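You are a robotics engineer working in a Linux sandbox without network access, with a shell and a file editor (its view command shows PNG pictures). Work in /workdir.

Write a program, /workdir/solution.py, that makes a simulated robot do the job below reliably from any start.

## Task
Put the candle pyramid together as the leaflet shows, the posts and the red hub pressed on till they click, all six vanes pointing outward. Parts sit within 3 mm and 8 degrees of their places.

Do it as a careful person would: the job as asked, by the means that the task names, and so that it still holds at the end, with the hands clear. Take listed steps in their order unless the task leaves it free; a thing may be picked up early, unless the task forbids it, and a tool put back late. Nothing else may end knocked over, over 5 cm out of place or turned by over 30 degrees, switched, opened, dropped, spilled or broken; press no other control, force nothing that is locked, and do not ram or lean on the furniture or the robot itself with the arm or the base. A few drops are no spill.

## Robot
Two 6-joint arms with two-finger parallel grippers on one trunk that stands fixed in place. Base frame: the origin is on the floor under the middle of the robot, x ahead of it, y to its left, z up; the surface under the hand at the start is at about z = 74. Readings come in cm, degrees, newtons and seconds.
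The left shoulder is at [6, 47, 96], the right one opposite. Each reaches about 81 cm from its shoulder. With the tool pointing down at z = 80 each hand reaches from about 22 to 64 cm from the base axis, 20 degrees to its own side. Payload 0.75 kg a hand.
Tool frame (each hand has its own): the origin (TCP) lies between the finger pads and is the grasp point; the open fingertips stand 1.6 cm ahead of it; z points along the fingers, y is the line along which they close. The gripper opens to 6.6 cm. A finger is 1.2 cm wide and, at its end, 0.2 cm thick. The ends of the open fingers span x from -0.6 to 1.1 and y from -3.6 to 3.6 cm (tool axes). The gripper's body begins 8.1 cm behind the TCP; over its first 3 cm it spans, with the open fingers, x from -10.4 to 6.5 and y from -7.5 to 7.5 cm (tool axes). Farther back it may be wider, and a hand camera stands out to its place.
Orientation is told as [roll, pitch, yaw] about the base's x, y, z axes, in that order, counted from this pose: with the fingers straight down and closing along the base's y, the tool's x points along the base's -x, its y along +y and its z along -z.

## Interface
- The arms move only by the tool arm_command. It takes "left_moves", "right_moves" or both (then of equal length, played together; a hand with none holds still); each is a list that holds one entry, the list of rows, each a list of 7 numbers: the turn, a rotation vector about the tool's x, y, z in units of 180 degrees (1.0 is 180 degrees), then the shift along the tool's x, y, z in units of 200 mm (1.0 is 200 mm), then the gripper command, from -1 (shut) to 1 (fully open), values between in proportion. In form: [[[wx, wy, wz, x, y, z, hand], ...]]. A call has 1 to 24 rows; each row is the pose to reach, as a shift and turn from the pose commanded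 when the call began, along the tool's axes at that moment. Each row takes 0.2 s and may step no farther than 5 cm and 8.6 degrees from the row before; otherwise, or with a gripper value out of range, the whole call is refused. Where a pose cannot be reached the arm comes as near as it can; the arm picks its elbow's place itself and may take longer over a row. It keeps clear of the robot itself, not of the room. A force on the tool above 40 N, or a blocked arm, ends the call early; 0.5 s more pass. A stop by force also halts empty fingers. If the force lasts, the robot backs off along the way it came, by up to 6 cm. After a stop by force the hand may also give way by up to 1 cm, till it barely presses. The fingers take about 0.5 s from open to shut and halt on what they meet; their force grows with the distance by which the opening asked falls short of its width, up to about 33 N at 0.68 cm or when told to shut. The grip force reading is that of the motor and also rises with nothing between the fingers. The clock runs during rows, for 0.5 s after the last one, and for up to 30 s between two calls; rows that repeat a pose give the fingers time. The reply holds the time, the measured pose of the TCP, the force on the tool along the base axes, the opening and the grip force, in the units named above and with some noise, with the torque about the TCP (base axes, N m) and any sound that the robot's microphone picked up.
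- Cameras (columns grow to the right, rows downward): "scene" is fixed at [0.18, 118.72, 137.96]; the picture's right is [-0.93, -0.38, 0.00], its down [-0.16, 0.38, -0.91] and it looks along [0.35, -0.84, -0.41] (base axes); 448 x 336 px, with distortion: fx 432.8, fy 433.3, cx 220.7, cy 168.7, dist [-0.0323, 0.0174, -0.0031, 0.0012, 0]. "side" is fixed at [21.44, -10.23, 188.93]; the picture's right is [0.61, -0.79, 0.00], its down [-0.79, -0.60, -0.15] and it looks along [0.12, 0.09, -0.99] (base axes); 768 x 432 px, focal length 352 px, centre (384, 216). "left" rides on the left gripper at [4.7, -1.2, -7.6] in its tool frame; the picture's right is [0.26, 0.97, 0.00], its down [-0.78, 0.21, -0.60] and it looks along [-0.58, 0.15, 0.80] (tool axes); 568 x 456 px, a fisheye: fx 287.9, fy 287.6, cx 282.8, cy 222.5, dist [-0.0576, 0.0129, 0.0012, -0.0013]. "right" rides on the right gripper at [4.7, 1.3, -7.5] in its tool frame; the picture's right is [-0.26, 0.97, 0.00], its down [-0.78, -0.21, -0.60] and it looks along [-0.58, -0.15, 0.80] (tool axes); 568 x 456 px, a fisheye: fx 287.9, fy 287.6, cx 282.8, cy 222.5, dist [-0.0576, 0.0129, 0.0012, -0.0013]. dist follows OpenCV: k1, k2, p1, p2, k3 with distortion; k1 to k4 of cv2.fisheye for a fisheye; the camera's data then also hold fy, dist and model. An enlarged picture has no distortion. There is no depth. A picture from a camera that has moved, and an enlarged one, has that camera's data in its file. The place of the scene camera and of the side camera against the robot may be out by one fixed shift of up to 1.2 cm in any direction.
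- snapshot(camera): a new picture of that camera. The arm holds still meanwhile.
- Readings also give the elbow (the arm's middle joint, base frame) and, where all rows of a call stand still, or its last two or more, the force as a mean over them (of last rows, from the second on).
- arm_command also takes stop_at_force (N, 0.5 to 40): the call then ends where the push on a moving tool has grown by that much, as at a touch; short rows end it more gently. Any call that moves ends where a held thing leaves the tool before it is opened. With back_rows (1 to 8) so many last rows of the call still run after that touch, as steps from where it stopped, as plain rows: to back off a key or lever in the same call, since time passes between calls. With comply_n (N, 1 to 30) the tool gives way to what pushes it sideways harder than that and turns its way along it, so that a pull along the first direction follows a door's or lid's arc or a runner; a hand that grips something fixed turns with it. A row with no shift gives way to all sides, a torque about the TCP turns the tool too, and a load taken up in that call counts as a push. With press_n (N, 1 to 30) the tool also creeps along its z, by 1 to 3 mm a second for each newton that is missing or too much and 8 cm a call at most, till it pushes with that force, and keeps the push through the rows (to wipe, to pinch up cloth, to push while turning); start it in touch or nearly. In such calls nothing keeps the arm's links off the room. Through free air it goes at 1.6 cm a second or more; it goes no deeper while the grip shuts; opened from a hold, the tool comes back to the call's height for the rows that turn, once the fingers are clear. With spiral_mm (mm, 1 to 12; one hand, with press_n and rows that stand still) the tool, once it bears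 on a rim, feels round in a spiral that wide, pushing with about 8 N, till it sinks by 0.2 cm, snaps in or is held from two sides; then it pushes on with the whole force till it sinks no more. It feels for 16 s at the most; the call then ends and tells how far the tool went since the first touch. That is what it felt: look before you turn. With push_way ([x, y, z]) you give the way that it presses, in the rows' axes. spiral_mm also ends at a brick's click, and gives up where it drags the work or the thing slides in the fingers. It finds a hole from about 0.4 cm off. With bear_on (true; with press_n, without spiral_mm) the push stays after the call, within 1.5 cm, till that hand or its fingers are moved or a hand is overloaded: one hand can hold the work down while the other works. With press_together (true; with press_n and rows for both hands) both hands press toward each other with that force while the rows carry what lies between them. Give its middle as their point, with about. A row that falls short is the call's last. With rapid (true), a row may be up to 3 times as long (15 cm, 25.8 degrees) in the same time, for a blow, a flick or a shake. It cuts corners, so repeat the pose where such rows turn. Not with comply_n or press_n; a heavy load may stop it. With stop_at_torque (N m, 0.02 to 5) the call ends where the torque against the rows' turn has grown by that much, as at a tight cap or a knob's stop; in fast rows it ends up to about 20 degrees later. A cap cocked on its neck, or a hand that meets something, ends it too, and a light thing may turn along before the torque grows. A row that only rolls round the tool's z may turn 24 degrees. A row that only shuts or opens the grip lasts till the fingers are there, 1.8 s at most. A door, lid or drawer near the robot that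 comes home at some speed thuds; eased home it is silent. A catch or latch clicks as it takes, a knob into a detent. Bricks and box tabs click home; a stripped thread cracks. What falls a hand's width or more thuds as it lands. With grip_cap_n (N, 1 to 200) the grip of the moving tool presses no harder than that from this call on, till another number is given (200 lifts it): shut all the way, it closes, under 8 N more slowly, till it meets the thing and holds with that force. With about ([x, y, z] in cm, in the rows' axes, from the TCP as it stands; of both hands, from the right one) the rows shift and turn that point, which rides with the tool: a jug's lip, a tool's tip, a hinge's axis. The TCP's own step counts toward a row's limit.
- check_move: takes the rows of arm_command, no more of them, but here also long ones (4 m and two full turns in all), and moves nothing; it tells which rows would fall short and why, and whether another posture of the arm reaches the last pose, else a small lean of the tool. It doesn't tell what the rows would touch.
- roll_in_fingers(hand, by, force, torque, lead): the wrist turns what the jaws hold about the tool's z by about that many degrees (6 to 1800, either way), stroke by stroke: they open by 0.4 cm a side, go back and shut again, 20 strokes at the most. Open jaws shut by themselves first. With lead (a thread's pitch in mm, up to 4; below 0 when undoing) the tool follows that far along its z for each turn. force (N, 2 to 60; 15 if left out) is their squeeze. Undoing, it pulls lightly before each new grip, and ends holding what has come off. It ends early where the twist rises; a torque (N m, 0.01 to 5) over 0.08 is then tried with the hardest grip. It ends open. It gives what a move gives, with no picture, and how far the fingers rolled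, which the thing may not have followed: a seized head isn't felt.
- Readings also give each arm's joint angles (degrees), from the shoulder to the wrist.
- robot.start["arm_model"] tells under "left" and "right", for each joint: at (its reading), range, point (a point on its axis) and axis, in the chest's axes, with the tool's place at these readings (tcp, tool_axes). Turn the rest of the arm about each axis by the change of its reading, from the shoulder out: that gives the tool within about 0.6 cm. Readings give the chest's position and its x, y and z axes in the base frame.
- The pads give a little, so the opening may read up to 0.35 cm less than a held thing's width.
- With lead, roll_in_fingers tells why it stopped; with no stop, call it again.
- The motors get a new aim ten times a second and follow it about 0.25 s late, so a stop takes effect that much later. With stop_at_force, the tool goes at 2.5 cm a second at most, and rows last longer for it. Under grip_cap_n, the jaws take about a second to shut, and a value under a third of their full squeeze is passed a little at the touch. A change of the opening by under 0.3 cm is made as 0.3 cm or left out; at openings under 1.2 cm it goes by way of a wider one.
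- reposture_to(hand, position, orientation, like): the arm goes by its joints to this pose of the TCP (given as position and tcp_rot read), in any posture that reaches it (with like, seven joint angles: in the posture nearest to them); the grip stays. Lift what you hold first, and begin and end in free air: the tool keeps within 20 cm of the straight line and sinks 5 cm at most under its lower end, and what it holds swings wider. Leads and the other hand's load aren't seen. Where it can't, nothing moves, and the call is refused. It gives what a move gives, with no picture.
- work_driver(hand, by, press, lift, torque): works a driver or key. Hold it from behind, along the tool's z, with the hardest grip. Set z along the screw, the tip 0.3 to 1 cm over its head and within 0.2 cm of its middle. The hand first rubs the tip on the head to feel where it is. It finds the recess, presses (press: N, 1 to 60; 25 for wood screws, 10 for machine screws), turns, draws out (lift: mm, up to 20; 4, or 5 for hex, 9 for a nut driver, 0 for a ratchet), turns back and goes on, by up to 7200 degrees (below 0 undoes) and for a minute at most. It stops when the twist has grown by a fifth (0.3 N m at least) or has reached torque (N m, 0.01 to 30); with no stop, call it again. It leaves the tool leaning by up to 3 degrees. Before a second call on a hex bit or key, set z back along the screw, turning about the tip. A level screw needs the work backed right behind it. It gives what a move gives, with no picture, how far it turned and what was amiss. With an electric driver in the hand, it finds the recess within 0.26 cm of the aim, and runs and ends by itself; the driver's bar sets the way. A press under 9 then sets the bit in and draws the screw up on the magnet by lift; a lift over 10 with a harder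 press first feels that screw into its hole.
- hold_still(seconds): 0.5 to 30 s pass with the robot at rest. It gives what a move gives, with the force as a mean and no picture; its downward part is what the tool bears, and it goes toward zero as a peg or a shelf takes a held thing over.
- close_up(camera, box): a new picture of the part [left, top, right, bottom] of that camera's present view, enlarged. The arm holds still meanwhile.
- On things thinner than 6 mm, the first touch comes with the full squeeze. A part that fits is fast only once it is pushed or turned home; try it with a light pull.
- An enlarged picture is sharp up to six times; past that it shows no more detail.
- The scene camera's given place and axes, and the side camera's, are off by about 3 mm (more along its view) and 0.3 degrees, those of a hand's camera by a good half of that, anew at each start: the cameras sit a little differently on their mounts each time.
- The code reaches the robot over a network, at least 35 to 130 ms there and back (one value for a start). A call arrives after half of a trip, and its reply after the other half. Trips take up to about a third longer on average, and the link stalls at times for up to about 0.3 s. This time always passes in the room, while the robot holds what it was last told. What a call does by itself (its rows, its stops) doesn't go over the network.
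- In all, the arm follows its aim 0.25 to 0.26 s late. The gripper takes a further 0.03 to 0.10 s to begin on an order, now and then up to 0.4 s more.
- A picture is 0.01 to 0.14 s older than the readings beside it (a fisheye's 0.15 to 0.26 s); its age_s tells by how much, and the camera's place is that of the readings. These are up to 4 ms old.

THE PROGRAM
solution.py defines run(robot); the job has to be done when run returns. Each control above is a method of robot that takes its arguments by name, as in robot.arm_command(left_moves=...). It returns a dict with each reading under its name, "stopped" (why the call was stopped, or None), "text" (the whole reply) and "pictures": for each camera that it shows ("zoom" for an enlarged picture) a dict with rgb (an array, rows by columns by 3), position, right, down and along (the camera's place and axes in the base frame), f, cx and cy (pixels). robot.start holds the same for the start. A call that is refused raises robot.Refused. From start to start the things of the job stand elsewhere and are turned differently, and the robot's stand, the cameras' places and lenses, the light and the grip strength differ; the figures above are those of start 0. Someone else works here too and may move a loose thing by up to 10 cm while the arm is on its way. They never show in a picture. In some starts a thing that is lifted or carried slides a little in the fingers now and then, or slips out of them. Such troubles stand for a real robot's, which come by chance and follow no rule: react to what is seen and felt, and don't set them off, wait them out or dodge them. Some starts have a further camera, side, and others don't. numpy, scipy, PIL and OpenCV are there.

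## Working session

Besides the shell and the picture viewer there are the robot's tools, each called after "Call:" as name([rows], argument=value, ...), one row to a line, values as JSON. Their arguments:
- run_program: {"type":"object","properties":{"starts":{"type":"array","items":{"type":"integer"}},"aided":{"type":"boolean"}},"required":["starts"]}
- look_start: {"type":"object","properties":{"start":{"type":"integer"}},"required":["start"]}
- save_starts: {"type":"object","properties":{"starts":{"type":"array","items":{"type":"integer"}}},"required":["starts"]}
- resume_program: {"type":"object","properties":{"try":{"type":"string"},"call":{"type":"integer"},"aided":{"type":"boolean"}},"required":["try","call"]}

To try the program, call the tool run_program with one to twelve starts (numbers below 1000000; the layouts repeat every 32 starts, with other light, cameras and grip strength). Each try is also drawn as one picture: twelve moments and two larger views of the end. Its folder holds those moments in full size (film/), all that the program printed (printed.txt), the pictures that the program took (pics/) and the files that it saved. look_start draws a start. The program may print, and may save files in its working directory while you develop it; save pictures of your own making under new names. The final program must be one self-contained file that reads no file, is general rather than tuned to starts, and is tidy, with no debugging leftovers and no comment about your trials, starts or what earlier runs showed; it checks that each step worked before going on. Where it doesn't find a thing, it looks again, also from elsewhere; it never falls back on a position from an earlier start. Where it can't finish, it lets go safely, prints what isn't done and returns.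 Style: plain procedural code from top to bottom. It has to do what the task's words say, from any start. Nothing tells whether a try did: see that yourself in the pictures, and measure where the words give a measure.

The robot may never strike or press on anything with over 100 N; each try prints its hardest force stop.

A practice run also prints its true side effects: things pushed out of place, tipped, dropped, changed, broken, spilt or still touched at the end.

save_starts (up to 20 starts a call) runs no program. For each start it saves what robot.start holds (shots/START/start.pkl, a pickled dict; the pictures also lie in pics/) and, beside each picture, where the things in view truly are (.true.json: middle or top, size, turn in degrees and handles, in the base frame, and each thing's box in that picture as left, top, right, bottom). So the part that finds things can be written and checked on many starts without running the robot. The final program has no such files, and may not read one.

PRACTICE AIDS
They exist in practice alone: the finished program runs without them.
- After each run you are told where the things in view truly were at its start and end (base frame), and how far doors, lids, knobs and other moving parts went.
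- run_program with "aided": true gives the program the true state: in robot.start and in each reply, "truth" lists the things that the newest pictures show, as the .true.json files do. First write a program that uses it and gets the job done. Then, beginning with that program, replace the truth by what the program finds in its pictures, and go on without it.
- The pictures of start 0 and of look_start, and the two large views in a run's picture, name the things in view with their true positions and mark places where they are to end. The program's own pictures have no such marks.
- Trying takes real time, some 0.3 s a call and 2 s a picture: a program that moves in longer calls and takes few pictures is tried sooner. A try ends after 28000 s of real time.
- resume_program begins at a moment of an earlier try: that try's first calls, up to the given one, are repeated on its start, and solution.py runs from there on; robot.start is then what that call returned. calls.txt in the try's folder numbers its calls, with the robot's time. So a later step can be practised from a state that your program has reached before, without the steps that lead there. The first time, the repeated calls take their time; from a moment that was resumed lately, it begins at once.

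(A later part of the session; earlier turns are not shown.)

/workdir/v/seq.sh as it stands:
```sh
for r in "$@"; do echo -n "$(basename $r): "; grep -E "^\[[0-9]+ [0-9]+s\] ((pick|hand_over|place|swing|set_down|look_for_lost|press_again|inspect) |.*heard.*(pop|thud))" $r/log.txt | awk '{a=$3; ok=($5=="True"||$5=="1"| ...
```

Call:
run_program(starts=[188,191,162,163,164,165,166,167,168,169,170,171])

```text
start 188: the program ran to its end; ended at 1723 s after 989 calls; force stops 0; side effects: none; picture: runs/057_start188/film.png
truly, at the start (base frame, cm): pyramid base middle [53.6, -2.3, 75.9], turned 7.0 degrees; turntable middle [65.0, 18.3, 84.2], turned -90.0 degrees; fir tree middle [39.8, 38.7, 77.4], turned -75.0 degrees; candle middle [43.5, -31.3, 77.7], turned -90.0 degrees; fir tree middle [38.2, 13.0, 77.4], turned 179.0 degrees; candle middle [43.5, -36.8, 77.7], turned -90.0 degrees; fir tree middle [52.9, 24.7, 77.4], turned -78.0 degrees; candle middle [43.5, -42.3, 77.7], turned -90.0 degrees; three-armed crown middle [65.7, 33.5, 75.3], turned 84.0 degrees; vane middle [54.7, -32.6, 75.3], turned 27.0 degrees; vane middle [61.0, -22.0, 75.5], turned 74.0 degrees; vane middle [69.0, -23.2, 76.3], turned -90.0 degrees; vane middle [65.0, -45.7, 75.1], turned -132.0 degrees; vane middle [78.1, -31.2, 75.1], turned -54.0 degrees; vane middle [65.3, -34.2, 75.5], turned -138.0 degrees; post middle [46.0, 36.7, 82.4], turned -90.0 degrees
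truly, at the end (base frame, cm): pyramid base middle [53.6, -2.2, 75.9], turned 8.0 degrees; turntable middle [53.6, -2.2, 85.2], turned 136.0 degrees; fir tree middle [56.7, -1.2, 80.8], turned 139.0 degrees; candle middle [59.0, -9.1, 80.2], turned -30.0 degrees; fir tree middle [51.1, 0.1, 80.8], turned 12.0 degrees; candle middle [56.9, 6.0, 80.2], turned 61.0 degrees; fir tree middle [52.8, -5.4, 80.8], turned 163.0 degrees; candle middle [44.9, -3.4, 80.2], turned -91.0 degrees; three-armed crown middle [55.2, -1.9, 91.2], turned 8.0 degrees; vane middle [60.3, 0.1, 95.9], turned 19.0 degrees; vane middle [54.9, 4.8, 95.9], turned 79.0 degrees; vane middle [48.2, 2.5, 95.9], turned 139.0 degrees; vane middle [59.0, -6.9, 95.9], turned -41.0 degrees; vane middle [52.2, -9.2, 95.9], turned -101.0 degrees; vane middle [46.8, -4.5, 95.9], turned -161.0 degrees; post middle [60.7, -1.1, 83.3], turned -131.0 degrees
The pyramid is put together.

start 191: the program ran to its end; ended at 2427 s after 1340 calls; force stops 0; side effects: none; picture: runs/057_start191/film.png
truly, at the start (base frame, cm): pyramid base middle [43.0, -7.7, 75.9], turned 3.0 degrees; turntable middle [50.0, 13.2, 84.2], turned -90.0 degrees; fir tree middle [26.8, 21.8, 77.4], turned -89.0 degrees; candle middle [28.5, -36.3, 77.7], turned -90.0 degrees; fir tree middle [27.3, 37.1, 77.4], turned -63.0 degrees; candle middle [28.5, -41.8, 77.7], turned -90.0 degrees; fir tree middle [24.9, -2.8, 77.4], turned -21.0 degrees; candle middle [28.5, -47.3, 77.7], turned -90.0 degrees; three-armed crown middle [45.8, 27.4, 75.3], turned -91.0 degrees; vane middle [36.0, -47.1, 75.1], turned 84.0 degrees; vane middle [60.2, -34.3, 75.1], turned -12.0 degrees; vane middle [54.0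, -28.2, 76.3], turned -90.0 degrees; vane middle [36.9, -37.1, 75.3], turned -6.0 degrees; vane middle [50.9, -40.9, 75.5], turned 83.0 degrees; vane middle [22.7, -47.1, 75.1], turned 71.0 degrees; post middle [31.0, 31.7, 82.4], turned -90.0 degrees
truly, at the end (base frame, cm): pyramid base middle [42.9, -8.0, 75.9], turned 3.0 degrees; turntable middle [42.9, -8.0, 85.2], turned 50.0 degrees; fir tree middle [39.7, -7.4, 80.8], turned -100.0 degrees; candle middle [46.9, -0.1, 80.2], turned -99.0 degrees; fir tree middle [45.1, -5.5, 80.8], turned -173.0 degrees; candle middle [47.8, -15.3, 80.2], turned -168.0 degrees; fir tree middle [44.1, -11.2, 80.8], turned -153.0 degrees; candle middle [34.1, -8.5, 80.2], turned 74.0 degrees; three-armed crown middle [41.9, -6.5, 91.2], turned 124.0 degrees; vane middle [44.4, -15.0, 95.9], turned -78.0 degrees; vane middle [37.6, -12.7, 95.9], turned -138.0 degrees; vane middle [48.3, -3.3, 95.9], turned 42.0 degrees; vane middle [41.5, -1.0, 95.9], turned 102.0 degrees; vane middle [49.7, -10.3, 95.9], turned -18.0 degrees; vane middle [36.2, -5.7, 95.9], turned 162.0 degrees; post middle [50.1, -7.5, 83.3], turned -92.0 degrees
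The pyramid is put together.

start 162: the program ran to its end; ended at 1769 s after 952 calls; force stops 0; side effects: none; picture: runs/057_start162/film.png
truly, at the start (base frame, cm): pyramid base middle [52.5, -8.3, 75.9], turned -4.0 degrees; turntable middle [55.0, 13.2, 84.2], turned -90.0 degrees; fir tree middle [29.8, 6.4, 77.4], turned -22.0 degrees; candle middle [33.5, -36.3, 77.7], turned -90.0 degrees; fir tree middle [43.2, 24.1, 77.4], turned 67.0 degrees; candle middle [33.5, -41.8, 77.7], turned -90.0 degrees; fir tree middle [29.5, 19.5, 77.4], turned 30.0 degrees; candle middle [33.5, -47.3, 77.7], turned -90.0 degrees; three-armed crown middle [66.3, 29.5, 75.3], turned -12.0 degrees; vane middle [53.1, -31.8, 75.1], turned -151.0 degrees; vane middle [57.1, -25.7, 75.5], turned 8.0 degrees; vane middle [40.4, -42.7, 75.1], turned -80.0 degrees; vane middle [32.2, -15.7, 75.1], turned 36.0 degrees; vane middle [32.3, -51.9, 75.1], turned 166.0 degrees; vane middle [70.3, -36.5, 75.1], turned -100.0 degrees; post middle [36.0, 31.7, 82.4], turned -90.0 degrees
truly, at the end (base frame, cm): pyramid base middle [52.5, -8.2, 75.9], turned -4.0 degrees; turntable middle [52.4, -8.2, 85.2], turned 110.0 degrees; fir tree middle [51.3, -5.1, 80.8], turned 122.0 degrees; candle middle [43.7, -7.6, 80.2], turned 45.0 degrees; fir tree middle [50.3, -10.8, 80.8], turned -54.0 degrees; candle middle [56.3, -16.2, 80.2], turned 65.0 degrees; fir tree middle [55.7, -8.8, 80.8], turned 97.0 degrees; candle middle [57.4, -1.0, 80.2], turned 75.0 degrees; three-armed crown middle [54.2, -8.4, 91.2], turned -4.0 degrees; vane middle [57.2, -2.9, 95.9], turned 48.0 degrees; vane middle [45.4, -6.8, 95.9], turned 168.0 degrees; vane middle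 [50.2, -1.4, 95.9], turned 108.0 degrees; vane middle [47.7, -13.6, 95.9], turned -132.0 degrees; vane middle [59.4, -9.6, 95.9], turned -12.0 degrees; vane middle [54.7, -15.0, 95.9], turned -72.0 degrees; post middle [48.4, -14.2, 83.3], turned -118.0 degrees
The pyramid is put together.

start 163: the program ran to its end; ended at 1761 s after 1000 calls; force stops 0; side effects: none; picture: runs/057_start163/film.png
truly, at the start (base frame, cm): pyramid base middle [55.0, -11.3, 75.9], turned 177.0 degrees; turntable middle [60.0, 8.2, 84.2], turned -90.0 degrees; fir tree middle [35.5, 19.6, 77.4], turned -6.0 degrees; candle middle [38.5, -41.3, 77.7], turned -90.0 degrees; fir tree middle [39.7, -11.8, 77.4], turned 145.0 degrees; candle middle [38.5, -46.8, 77.7], turned -90.0 degrees; fir tree middle [49.5, 4.0, 77.4], turned -54.0 degrees; candle middle [38.5, -52.3, 77.7], turned -90.0 degrees; three-armed crown middle [57.0, 25.8, 75.3], turned 151.0 degrees; vane middle [33.8, -30.6, 75.3], turned -97.0 degrees; vane middle [48.9, -54.3, 75.1], turned -146.0 degrees; vane middle [63.4, -34.8, 75.1], turned 133.0 degrees; vane middle [50.5, -43.3, 75.5], turned -115.0 degrees; vane middle [57.0, -47.7, 76.3], turned -90.0 degrees; vane middle [66.6, -49.6, 75.3], turned 159.0 degrees; post middle [41.0, 26.7, 82.4], turned -90.0 degrees
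truly, at the end (base frame, cm): pyramid base middle [53.5, -8.5, 75.9], turned 139.0 degrees; turntable middle [53.5, -8.4, 85.2], turned -101.0 degrees; fir tree middle [56.6, -7.4, 80.8], turned -116.0 degrees; candle middle [45.2, -11.3, 80.2], turned -11.0 degrees; fir tree middle [51.0, -6.3, 80.8], turned 102.0 degrees; candle middle [55.2, 0.2, 80.2], turned 4.0 degrees; fir tree middle [52.9, -11.7, 80.8], turned -52.0 degrees; candle middle [60.2, -14.2, 80.2], turned -12.0 degrees; three-armed crown middle [52.1, -7.3, 91.2], turned 139.0 degrees; vane middle [60.1, -5.7, 95.9], turned 22.0 degrees; vane middle [46.9, -11.1, 95.9], turned -158.0 degrees; vane middle [52.5, -15.5, 95.9], turned -98.0 degrees; vane middle [59.1, -12.8, 95.9], turned -38.0 degrees; vane middle [47.8, -4.1, 95.9], turned 142.0 degrees; vane middle [54.5, -1.4, 95.9], turned 82.0 degrees; post middle [52.1, -15.5, 83.3], turned 179.0 degrees
The pyramid is put together.

start 164: the program ran to its end; ended at 1950 s after 1029 calls; force stops 0; side effects: none; picture: runs/057_start164/film.png
truly, at the start (base frame, cm): pyramid base middle [41.8, -5.5, 75.9], turned -6.0 degrees; turntable middle [50.0, 13.2, 84.2], turned -90.0 degrees; fir tree middle [25.9, -4.0, 77.4], turned -149.0 degrees; candle middle [28.5, -36.3, 77.7], turned -90.0 degrees; fir tree middle [27.5, 12.3, 78.0], turned -5.0 degrees; candle middle [28.5, -41.8, 77.7], turned -90.0 degrees; fir tree middle [25.9, 4.7, 77.4], turned 76.0 degrees; candle middle [28.5, -47.3, 77.7], turned -90.0 degrees; three-armed crown middle [52.6, 30.1, 75.3], turned 87.0 degrees; vane middle [35.1, -28.8, 75.1], turned 90.0 degrees; vane middle [47.0, -28.2, 76.3], turned -90.0 degrees; vane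 middle [54.0, -24.2, 75.4], turned 66.0 degrees; vane middle [40.0, -42.7, 76.3], turned -90.0 degrees; vane middle [50.6, -50.8, 75.1], turned 171.0 degrees; vane middle [53.3, -41.0, 75.5], turned 103.0 degrees; post middle [31.0, 31.7, 82.4], turned -90.0 degrees
truly, at the end (base frame, cm): pyramid base middle [41.8, -5.4, 75.9], turned -6.0 degrees; turntable middle [41.8, -5.4, 85.2], turned -22.0 degrees; fir tree middle [44.9, -6.6, 80.8], turned -127.0 degrees; candle middle [33.1, -4.4, 80.2], turned -115.0 degrees; fir tree middle [39.2, -7.4, 80.8], turned -43.0 degrees; candle middle [47.0, 1.7, 80.2], turned 83.0 degrees; fir tree middle [41.4, -2.1, 80.8], turned -148.0 degrees; candle middle [45.3, -13.4, 80.2], turned -156.0 degrees; three-armed crown middle [41.1, -3.7, 91.2], turned 114.0 degrees; vane middle [42.1, 1.8, 95.9], turned 87.0 degrees; vane middle [47.8, -9.2, 95.9], turned -33.0 degrees; vane middle [35.8, -1.5, 96.1], turned 147.0 degrees; vane middle [48.2, -2.1, 95.9], turned 27.0 degrees; vane middle [35.5, -8.7, 95.9], turned -153.0 degrees; vane middle [41.5, -12.5, 95.9], turned -93.0 degrees; post middle [49.0, -6.2, 83.3], turned -157.0 degrees
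The pyramid is put together.

start 165: the program ran to its end; ended at 1626 s after 884 calls; force stops 0; side effects: none; picture: runs/057_start165/film.png
truly, at the start (base frame, cm): pyramid base middle [48.5, 3.4, 75.9], turned 4.0 degrees; turntable middle [55.0, 23.2, 84.2], turned -90.0 degrees; fir tree middle [45.1, 16.4, 75.2], turned -172.0 degrees; candle middle [33.5, -26.3, 77.7], turned -90.0 degrees; fir tree middle [30.7, -1.0, 77.4], turned 140.0 degrees; candle middle [33.5, -31.8, 77.7], turned -90.0 degrees; fir tree middle [41.2, 31.2, 77.4], turned 167.0 degrees; candle middle [33.5, -37.3, 77.7], turned -90.0 degrees; three-armed crown middle [55.2, 39.1, 75.3], turned 76.0 degrees; vane middle [45.0, -18.2, 76.3], turned -90.0 degrees; vane middle [52.0, -18.2, 76.3], turned -90.0 degrees; vane middle [60.9, -23.1, 75.1], turned 145.0 degrees; vane middle [45.1, -32.0, 75.1], turned 139.0 degrees; vane middle [74.3, -38.9, 75.1], turned -11.0 degrees; vane middle [59.0, -32.7, 76.3], turned -90.0 degrees; post middle [36.0, 41.7, 82.4], turned -90.0 degrees
truly, at the end (base frame, cm): pyramid base middle [48.6, 3.3, 75.9], turned 4.0 degrees; turntable middle [48.5, 3.4, 85.2], turned -11.0 degrees; fir tree middle [51.8, 2.8, 80.8], turned -37.0 degrees; candle middle [39.8, 2.8, 80.2], turned 43.0 degrees; fir tree middle [46.4, 0.9, 80.8], turned -85.0 degrees; candle middle [53.4, -3.9, 80.2], turned 52.0 degrees; fir tree middle [47.4, 6.5, 80.8], turned -42.0 degrees; candle middle [52.5, 11.2, 80.2], turned -86.0 degrees; three-armed crown middle [50.2, 3.5, 91.2], turned 4.0 degrees; vane middle [44.4, 9.2, 95.9], turned 125.0 degrees; vane middle [51.5, 9.9, 95.9], turned 65.0 degrees; vane middle [52.7,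 -2.4, 95.9], turned -55.0 degrees; vane middle [41.4, 2.7, 95.9], turned -175.0 degrees; vane middle [45.6, -3.1, 95.9], turned -115.0 degrees; vane middle [55.7, 4.0, 95.9], turned 5.0 degrees; post middle [45.4, -3.1, 83.3], turned -146.0 degrees
The pyramid is put together.

start 166: the program ran to its end; ended at 1791 s after 927 calls; force stops 0; side effects: none; picture: runs/057_start166/film.png
truly, at the start (base frame, cm): pyramid base middle [42.8, -6.1, 75.9], turned -3.0 degrees; turntable middle [50.0, 13.2, 84.2], turned -90.0 degrees; fir tree middle [24.1, 10.4, 77.4], turned 75.0 degrees; candle middle [28.5, -36.3, 77.7], turned -90.0 degrees; fir tree middle [36.7, 22.6, 77.4], turned -61.0 degrees; candle middle [28.5, -41.8, 77.7], turned -90.0 degrees; fir tree middle [25.2, 0.6, 77.4], turned -150.0 degrees; candle middle [28.5, -47.3, 77.7], turned -90.0 degrees; three-armed crown middle [47.6, 29.7, 75.3], turned 2.0 degrees; vane middle [40.0, -28.2, 76.3], turned -90.0 degrees; vane middle [47.0, -28.2, 76.3], turned -90.0 degrees; vane middle [34.2, -42.3, 75.1], turned -107.0 degrees; vane middle [63.9, -31.3, 75.1], turned 13.0 degrees; vane middle [63.1, -44.6, 75.1], turned 57.0 degrees; vane middle [49.9, -47.8, 75.3], turned 125.0 degrees; post middle [31.0, 31.7, 82.4], turned -90.0 degrees
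truly, at the end (base frame, cm): pyramid base middle [43.0, -6.0, 75.9], turned -2.0 degrees; turntable middle [42.9, -6.0, 85.2], turned 15.0 degrees; fir tree middle [46.2, -5.2, 80.8], turned 149.0 degrees; candle middle [34.2, -5.6, 80.2], turned 153.0 degrees; fir tree middle [40.6, -3.7, 80.8], turned 106.0 degrees; candle middle [47.7, 1.5, 80.2], turned 122.0 degrees; fir tree middle [42.0, -9.2, 80.8], turned 75.0 degrees; candle middle [47.1, -13.7, 80.2], turned -172.0 degrees; three-armed crown middle [42.0, -7.4, 91.2], turned -122.0 degrees; vane middle [49.3, -2.7, 95.9], turned 28.0 degrees; vane middle [49.0, -9.8, 95.9], turned -32.0 degrees; vane middle [43.2, 1.1, 95.9], turned 88.0 degrees; vane middle [36.6, -9.4, 95.9], turned -152.0 degrees; vane middle [36.9, -2.2, 95.9], turned 148.0 degrees; vane middle [42.7, -13.2, 95.9], turned -92.0 degrees; post middle [50.2, -6.2, 83.3], turned -110.0 degrees
The pyramid is put together.

start 167: the program ran to its end; ended at 1634 s after 842 calls; force stops 0; side effects: none; picture: runs/057_start167/film.png
truly, at the start (base frame, cm): pyramid base middle [43.4, -2.1, 75.9], turned 179.0 degrees; turntable middle [49.0, 15.8, 83.3], turned 90.0 degrees; fir tree middle [57.9, 5.0, 77.4], turned -166.0 degrees; candle middle [33.5, -31.3, 77.7], turned -90.0 degrees; fir tree middle [41.0, 40.0, 77.4], turned -117.0 degrees; candle middle [33.5, -36.8, 77.7], turned -90.0 degrees; fir tree middle [29.7, 32.6, 77.4], turned 28.0 degrees; candle middle [33.5, -42.3, 77.7], turned -90.0 degrees; three-armed crown middle [67.0, 34.9, 75.3], turned 126.0 degrees; vane middle [45.0, -23.2, 76.3], turned -90.0 degrees; vane middle [52.0, -23.2, 76.3], turned -90.0 degrees; vane middle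 [59.0, -23.2, 76.3], turned -90.0 degrees; vane middle [38.8, -41.9, 75.1], turned -117.0 degrees; vane middle [29.8, -41.3, 75.3], turned -99.0 degrees; vane middle [62.0, -35.8, 75.3], turned 165.0 degrees; post middle [36.0, 36.7, 82.4], turned -90.0 degrees
truly, at the end (base frame, cm): pyramid base middle [43.0, -0.8, 75.9], turned 155.0 degrees; turntable middle [43.0, -0.8, 85.2], turned 76.0 degrees; fir tree middle [39.8, -1.7, 80.8], turned -168.0 degrees; candle middle [35.8, -5.8, 80.2], turned 74.0 degrees; fir tree middle [43.7, 2.5, 80.8], turned -149.0 degrees; candle middle [42.3, 7.9, 80.2], turned -107.0 degrees; fir tree middle [45.4, -3.0, 80.8], turned -60.0 degrees; candle middle [51.0, -4.6, 80.2], turned -165.0 degrees; three-armed crown middle [41.5, -0.1, 91.2], turned 155.0 degrees; vane middle [42.2, 6.3, 95.9], turned 96.0 degrees; vane middle [36.4, 2.1, 95.9], turned 156.0 degrees; vane middle [37.2, -5.0, 95.9], turned -144.0 degrees; vane middle [43.8, -7.9, 95.9], turned -84.0 degrees; vane middle [48.8, 3.4, 95.9], turned 36.0 degrees; vane middle [49.5, -3.7, 95.9], turned -24.0 degrees; post middle [43.6, -8.0, 83.3], turned -86.0 degrees
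The pyramid is put together.

start 168: the program ran to its end; ended at 2150 s after 1055 calls; force stops 0; side effects: none; picture: runs/057_start168/film.png
truly, at the start (base frame, cm): pyramid base middle [42.0, -7.3, 75.9], turned 0.0 degrees; turntable middle [45.5, 11.6, 83.8], turned 14.0 degrees; fir tree middle [22.1, 19.5, 77.4], turned 155.0 degrees; candle middle [28.5, -36.3, 77.7], turned -90.0 degrees; fir tree middle [24.4, 26.5, 77.4], turned 38.0 degrees; candle middle [28.5, -41.8, 77.7], turned -90.0 degrees; fir tree middle [27.4, -3.2, 77.4], turned -51.0 degrees; candle middle [28.5, -47.3, 77.7], turned -90.0 degrees; three-armed crown middle [62.9, 28.3, 75.3], turned 20.0 degrees; vane middle [23.9, -39.3, 75.1], turned -96.0 degrees; vane middle [42.1, -24.6, 75.4], turned -121.0 degrees; vane middle [36.5, -35.5, 75.1], turned 172.0 degrees; vane middle [36.8, -43.9, 75.3], turned -80.0 degrees; vane middle [49.0, -46.7, 75.1], turned -109.0 degrees; vane middle [55.9, -32.5, 75.1], turned 45.0 degrees; post middle [31.0, 31.7, 82.4], turned -90.0 degrees
truly, at the end (base frame, cm): pyramid base middle [42.0, -7.5, 75.9], turned -2.0 degrees; turntable middle [41.9, -7.5, 85.2], turned -154.0 degrees; fir tree middle [42.2, -4.2, 80.8], turned 96.0 degrees; candle middle [33.2, -7.2, 80.2], turned -42.0 degrees; fir tree middle [38.9, -8.9, 80.8], turned -151.0 degrees; candle middle [46.6, 0.0, 80.2], turned 161.0 degrees; fir tree middle [44.7, -9.4, 80.8], turned -98.0 degrees; candle middle [46.2, -15.2, 80.2], turned -162.0 degrees; three-armed crown middle [43.6, -7.6, 91.2], turned -2.0 degrees; vane middle [35.2, -9.8, 95.9], turned -161.0 degrees; vane middle [40.6, -14.5, 95.9], turned -101.0 degrees;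 vane middle [47.4, -12.1, 95.9], turned -41.0 degrees; vane middle [36.5, -2.8, 95.9], turned 139.0 degrees; vane middle [48.7, -5.1, 95.9], turned 19.0 degrees; vane middle [43.3, -0.4, 95.9], turned 79.0 degrees; post middle [49.2, -7.7, 83.3], turned -152.0 degrees
The pyramid is put together.

start 169: the program ran to its end; ended at 1910 s after 1046 calls; force stops 0; side effects: none; picture: runs/057_start169/film.png
truly, at the start (base frame, cm): pyramid base middle [44.9, 2.5, 75.9], turned 8.0 degrees; turntable middle [60.0, 23.2, 84.2], turned -90.0 degrees; fir tree middle [62.4, 12.4, 77.4], turned -84.0 degrees; candle middle [38.5, -26.3, 77.7], turned -90.0 degrees; fir tree middle [32.2, 26.5, 77.4], turned 43.0 degrees; candle middle [38.5, -31.8, 77.7], turned -90.0 degrees; fir tree middle [64.4, -0.7, 77.4], turned -140.0 degrees; candle middle [38.5, -37.3, 77.7], turned -90.0 degrees; three-armed crown middle [53.0, 40.1, 75.3], turned 102.0 degrees; vane middle [41.0, -43.6, 75.1], turned -171.0 degrees; vane middle [55.5, -18.5, 75.5], turned 60.0 degrees; vane middle [64.3, -11.5, 75.5], turned -96.0 degrees; vane middle [50.0, -32.7, 76.3], turned -90.0 degrees; vane middle [74.0, -25.7, 75.1], turned 93.0 degrees; vane middle [70.0, -37.0, 75.1], turned 43.0 degrees; post middle [41.0, 41.7, 82.4], turned -90.0 degrees
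truly, at the end (base frame, cm): pyramid base middle [45.0, 2.5, 75.9], turned 9.0 degrees; turntable middle [44.9, 2.5, 85.2], turned 49.0 degrees; fir tree middle [47.1, 5.1, 80.8], turned -24.0 degrees; candle middle [50.5, -4.4, 80.2], turned 48.0 degrees; fir tree middle [46.0, -0.6, 80.8], turned -128.0 degrees; candle middle [48.2, 10.7, 80.2], turned 1.0 degrees; fir tree middle [41.7, 3.1, 80.8], turned 130.0 degrees; candle middle [36.3, 1.3, 80.2], turned -100.0 degrees; three-armed crown middle [44.0, 3.8, 91.2], turned 128.0 degrees; vane middle [50.6, -1.8, 95.9], turned -37.0 degrees; vane middle [39.3, 6.8, 95.9], turned 143.0 degrees; vane middle [44.0, -4.6, 95.9], turned -97.0 degrees; vane middle [45.9, 9.6, 95.9], turned 83.0 degrees; vane middle [38.3, -0.2, 95.9], turned -157.0 degrees; vane middle [51.5, 5.3, 95.9], turned 23.0 degrees; post middle [42.3, -4.2, 83.3], turned -141.0 degrees
The pyramid is put together.

start 170: the program ran to its end; ended at 1447 s after 819 calls; force stops 0; side effects: none; picture: runs/057_start170/film.png
truly, at the start (base frame, cm): pyramid base middle [49.4, -0.4, 75.9], turned 1.0 degrees; turntable middle [55.0, 18.3, 84.2], turned -90.0 degrees; fir tree middle [37.3, 20.1, 77.4], turned 140.0 degrees; candle middle [33.5, -31.3, 77.7], turned -90.0 degrees; fir tree middle [30.4, 8.1, 77.4], turned 113.0 degrees; candle middle [33.5, -36.8, 77.7], turned -90.0 degrees; fir tree middle [43.2, 32.1, 77.4], turned -110.0 degrees; candle middle [33.5, -42.3, 77.7], turned -90.0 degrees; three-armed crown middle [67.3, 35.5, 75.3], turned 175.0 degrees; vane middle [44.7, -23.3, 75.5], turned 85.0 degrees; vane middle [52.0, -23.2, 76.3], turned -90.0 degrees; vane middle [59.0, -23.2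, 76.3], turned -90.0 degrees; vane middle [49.5, -43.0, 75.3], turned 137.0 degrees; vane middle [41.5, -30.8, 75.3], turned -18.0 degrees; vane middle [61.0, -31.0, 75.2], turned 180.0 degrees; post middle [36.0, 36.7, 82.4], turned -90.0 degrees
truly, at the end (base frame, cm): pyramid base middle [49.3, -0.4, 75.9], turned 1.0 degrees; turntable middle [49.3, -0.4, 85.2], turned -30.0 degrees; fir tree middle [49.3, 2.9, 80.8], turned 50.0 degrees; candle middle [40.5, -0.5, 80.2], turned 3.0 degrees; fir tree middle [52.1, -2.1, 80.8], turned 145.0 degrees; candle middle [53.5, 7.3, 80.2], turned -28.0 degrees; fir tree middle [46.3, -2.0, 80.8], turned 41.0 degrees; candle middle [53.9, -7.9, 80.2], turned 168.0 degrees; three-armed crown middle [48.3, 1.0, 91.2], turned 121.0 degrees; vane middle [49.4, -7.5, 95.9], turned -89.0 degrees; vane middle [55.5, -3.9, 95.9], turned -29.0 degrees; vane middle [43.1, -4.1, 95.9], turned -149.0 degrees; vane middle [43.0, 3.1, 95.9], turned 151.0 degrees; vane middle [49.1, 6.7, 95.9], turned 91.0 degrees; vane middle [55.4, 3.3, 95.9], turned 31.0 degrees; post middle [56.5, -0.3, 83.3], turned -121.0 degrees
The pyramid is put together.

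start 171: the program ran to its end; ended at 2054 s after 1058 calls; force stops 0; side effects: none; picture: runs/057_start171/film.png
truly, at the start (base frame, cm): pyramid base middle [42.0, -7.3, 75.9], turned 0.0 degrees; turntable middle [56.4, 12.7, 83.3], turned 147.0 degrees; fir tree middle [25.0, 35.5, 77.4], turned 172.0 degrees; candle middle [28.5, -36.3, 77.7], turned -90.0 degrees; fir tree middle [25.6, 30.3, 77.4], turned -82.0 degrees; candle middle [28.5, -41.8, 77.7], turned -90.0 degrees; fir tree middle [23.7, -5.0, 77.4], turned -145.0 degrees; candle middle [28.5, -47.3, 77.7], turned -90.0 degrees; three-armed crown middle [59.2, 29.4, 75.3], turned 113.0 degrees; vane middle [44.8, -31.5, 75.1], turned -18.0 degrees; vane middle [65.3, -39.2, 75.1], turned -23.0 degrees; vane middle [57.6, -32.4, 75.1], turned -22.0 degrees; vane middle [37.3, -38.4, 75.6], turned -32.0 degrees; vane middle [55.9, -47.0, 75.1], turned -101.0 degrees; vane middle [46.5, -52.7, 75.1], turned -112.0 degrees; post middle [31.0, 31.7, 82.4], turned -90.0 degrees
truly, at the end (base frame, cm): pyramid base middle [42.6, -7.5, 75.9], turned 4.0 degrees; turntable middle [42.6, -7.5, 85.2], turned 86.0 degrees; fir tree middle [39.6, -8.9, 80.8], turned -109.0 degrees; candle middle [33.8, -8.1, 80.2], turned 54.0 degrees; fir tree middle [45.3, -9.4, 80.8], turned -116.0 degrees; candle middle [47.5, -14.7, 80.2], turned -136.0 degrees; fir tree middle [42.9, -4.2, 80.8], turned -107.0 degrees; candle middle [46.4, 0.5, 80.2], turned 109.0 degrees; three-armed crown middle [41.6, -6.0, 91.2], turned 124.0 degrees; vane middle [39.0, -13.7, 95.9], turned -120.0 degrees; vane middle [39.1, -1.3, 95.9], turned 120.0 degrees; vane middle [46.2, -1.3, 95.9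], turned 60.0 degrees; vane middle [35.5, -7.5, 95.9], turned 180.0 degrees; vane middle [49.8, -7.5, 95.9], turned 0.0 degrees; vane middle [46.2, -13.7, 95.9], turned -60.0 degrees; post middle [49.8, -6.9, 83.3], turned -145.0 degrees
The pyramid is put together.
```

```bash
cd /workdir; for d in runs/057_start*; do echo "$(basename $d): clicks $(grep -o 'clicks [0-9]*' $d/log.txt | tail -1) thud $(grep -ci thud $d/log.txt) pop $(grep -ci 'pop' $d/log.txt) left $(grep -c 'left the' $d/log.txt) lost $(grep -c look_for_lost $d/log.txt) setdown $(grep -c set_down $d/log.txt) noway $(grep -c 'NO WAY' $d/log.txt) gofail $(grep -c 'go failed' $d/log.txt) press_again $(grep -c press_again $d/log.txt) refused $(grep -c REFUSED $d/log.txt)"; done; ls runs/057_start164 | grep -v '^d[0-9]\|^ck_' ; grep -i 'thud\|pop' runs/057_start*/log.txt | cut -c1-220
```

```text
057_start162: clicks clicks 4 thud 0 pop 0 left 0 lost 0 setdown 0 noway 0 gofail 0 press_again 0 refused 0
057_start163: clicks clicks 4 thud 1 pop 0 left 2 lost 1 setdown 0 noway 0 gofail 3 press_again 0 refused 1
057_start164: clicks clicks 4 thud 0 pop 0 left 0 lost 2 setdown 2 noway 2 gofail 2 press_again 0 refused 0
057_start165: clicks clicks 4 thud 0 pop 0 left 0 lost 1 setdown 0 noway 0 gofail 0 press_again 0 refused 0
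057_start166: clicks clicks 4 thud 0 pop 0 left 1 lost 1 setdown 1 noway 1 gofail 0 press_again 1 refused 0
057_start167: clicks clicks 4 thud 0 pop 0 left 0 lost 1 setdown 1 noway 1 gofail 0 press_again 0 refused 0
057_start168: clicks clicks 4 thud 0 pop 0 left 0 lost 3 setdown 3 noway 3 gofail 0 press_again 0 refused 0
057_start169: clicks clicks 4 thud 0 pop 0 left 2 lost 3 setdown 0 noway 0 gofail 2 press_again 0 refused 0
057_start170: clicks clicks 4 thud 0 pop 0 left 0 lost 0 setdown 0 noway 0 gofail 0 press_again 0 refused 0
057_start171: clicks clicks 4 thud 0 pop 0 left 0 lost 2 setdown 2 noway 2 gofail 0 press_again 1 refused 0
057_start188: clicks clicks 4 thud 0 pop 0 left 0 lost 0 setdown 0 noway 0 gofail 0 press_again 0 refused 0
057_start191: clicks clicks 4 thud 0 pop 0 left 0 lost 2 setdown 0 noway 0 gofail 0 press_again 0 refused 0
calls.txt
film
film.png
log.txt
looks.txt
pics
printed.txt
solution.py
runs/057_start163/log.txt:[792 1378s]     arm_command STOP=stopped in row 17 (right hand): the held thing left the tool; the commanded pose is now the measured one ['heard: thud']
```

```bash
cd /workdir && v/seq.sh runs/057_start* 2>&1 | cut -c1-900
```

```text
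057_start162: p TU p TR p TR sw p TR p PO p PO p PO p CR p HU p h h VA sw p h h h VA p h h VA p h h VA sw p h h VA sw p h h VA p CA p CA p h CA in 
057_start163: sw sw p TU p TR p TR p sw TR p PO p h PO p PO p CR p HU p VA p sw!490 sw!491 h h VA p!554 p h h!585 h VA p h h h VA sw p h h VA sw p THUD792 h!792 LOOK803 p h h VA p CA p CA p h CA in 
057_start164: p TU p TR p TR p TR p PO p PO p PO p CR p HU p VA p VA p h h VA p VA p h h h sw sw sw VA!623 sw!624 sw!625 sw!632 sw!638 VA!694 se702 LOOK714 p h VA sw p h VA p CA p h CA p se944 LOOK955 p h CA in 
057_start165: p TU p TR p TR sw p TR p PO p PO p PO p!310 LOOK323 p CR p HU p VA p VA sw p VA sw p h VA sw p h h VA sw p h h h h h h VA p CA p CA p h CA in 
057_start166: p TU p TR p TR p TR p PO p PO p PO pr!348 p CR p HU p VA p VA p h VA p h h h h h VA sw p h VA sw p h VA p CA p CA p h h se848 LOOK860 p h CA in 
057_start167: sw p TU p TR p TR p sw TR p PO p PO p PO p CR p HU p VA p VA p VA p h h h VA p h VA sw p h h VA p CA p CA p se760 LOOK770 p h CA in 
057_start168: p TU p TR p se154 LOOK166 p TR p se215 LOOK224 p sw TR p PO p PO p PO p CR p HU p VA p h VA sw p h h h h h VA sw p h VA sw p h VA!823 VA p h h VA p CA p CA p se977 LOOK990 p h CA in 
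057_start169: p TU p TR p LOOK155 p TR p sw TR p PO p PO p PO p CR p HU p VA p VA!527 h h h h VA p h VA sw p h h VA LOOK747 LOOK765 sw p h h VA sw!850 p!851 p sw!864 sw!868 sw!871 h h VA p CA p CA p h CA in 
057_start170: p TU p TR p TR p TR p PO p PO p PO p CR p HU p VA p sw h h VA p VA p h VA sw p VA sw sw p h VA p CA p CA p h CA in 
057_start171: p TU p TR p TR sw p TR p PO p PO p PO pr!370 p CR p HU p VA p h sw sw VA p h VA sw p h VA sw p h VA sw p h h h VA p CA p CA p se962 LOOK971 p se984 LOOK993 p h CA in 
057_start188: p TU p TR p TR p sw TR p PO p PO p PO p CR p HU p h VA p h h VA p h h VA sw p!614 p!623 p h h VA sw p h h VA sw p h h VA p CA p CA p h CA in 
057_start191: p TU p TR p TR p TR p PO p PO p PO p CR p HU p VA p VA p h VA p h h VA LOOK727 sw p h VA LOOK830 sw p h VA p CA!942 CA!983 CA!1029 CA!1072 h h CA p CA!1178 CA!1218 CA p h CA in 
```

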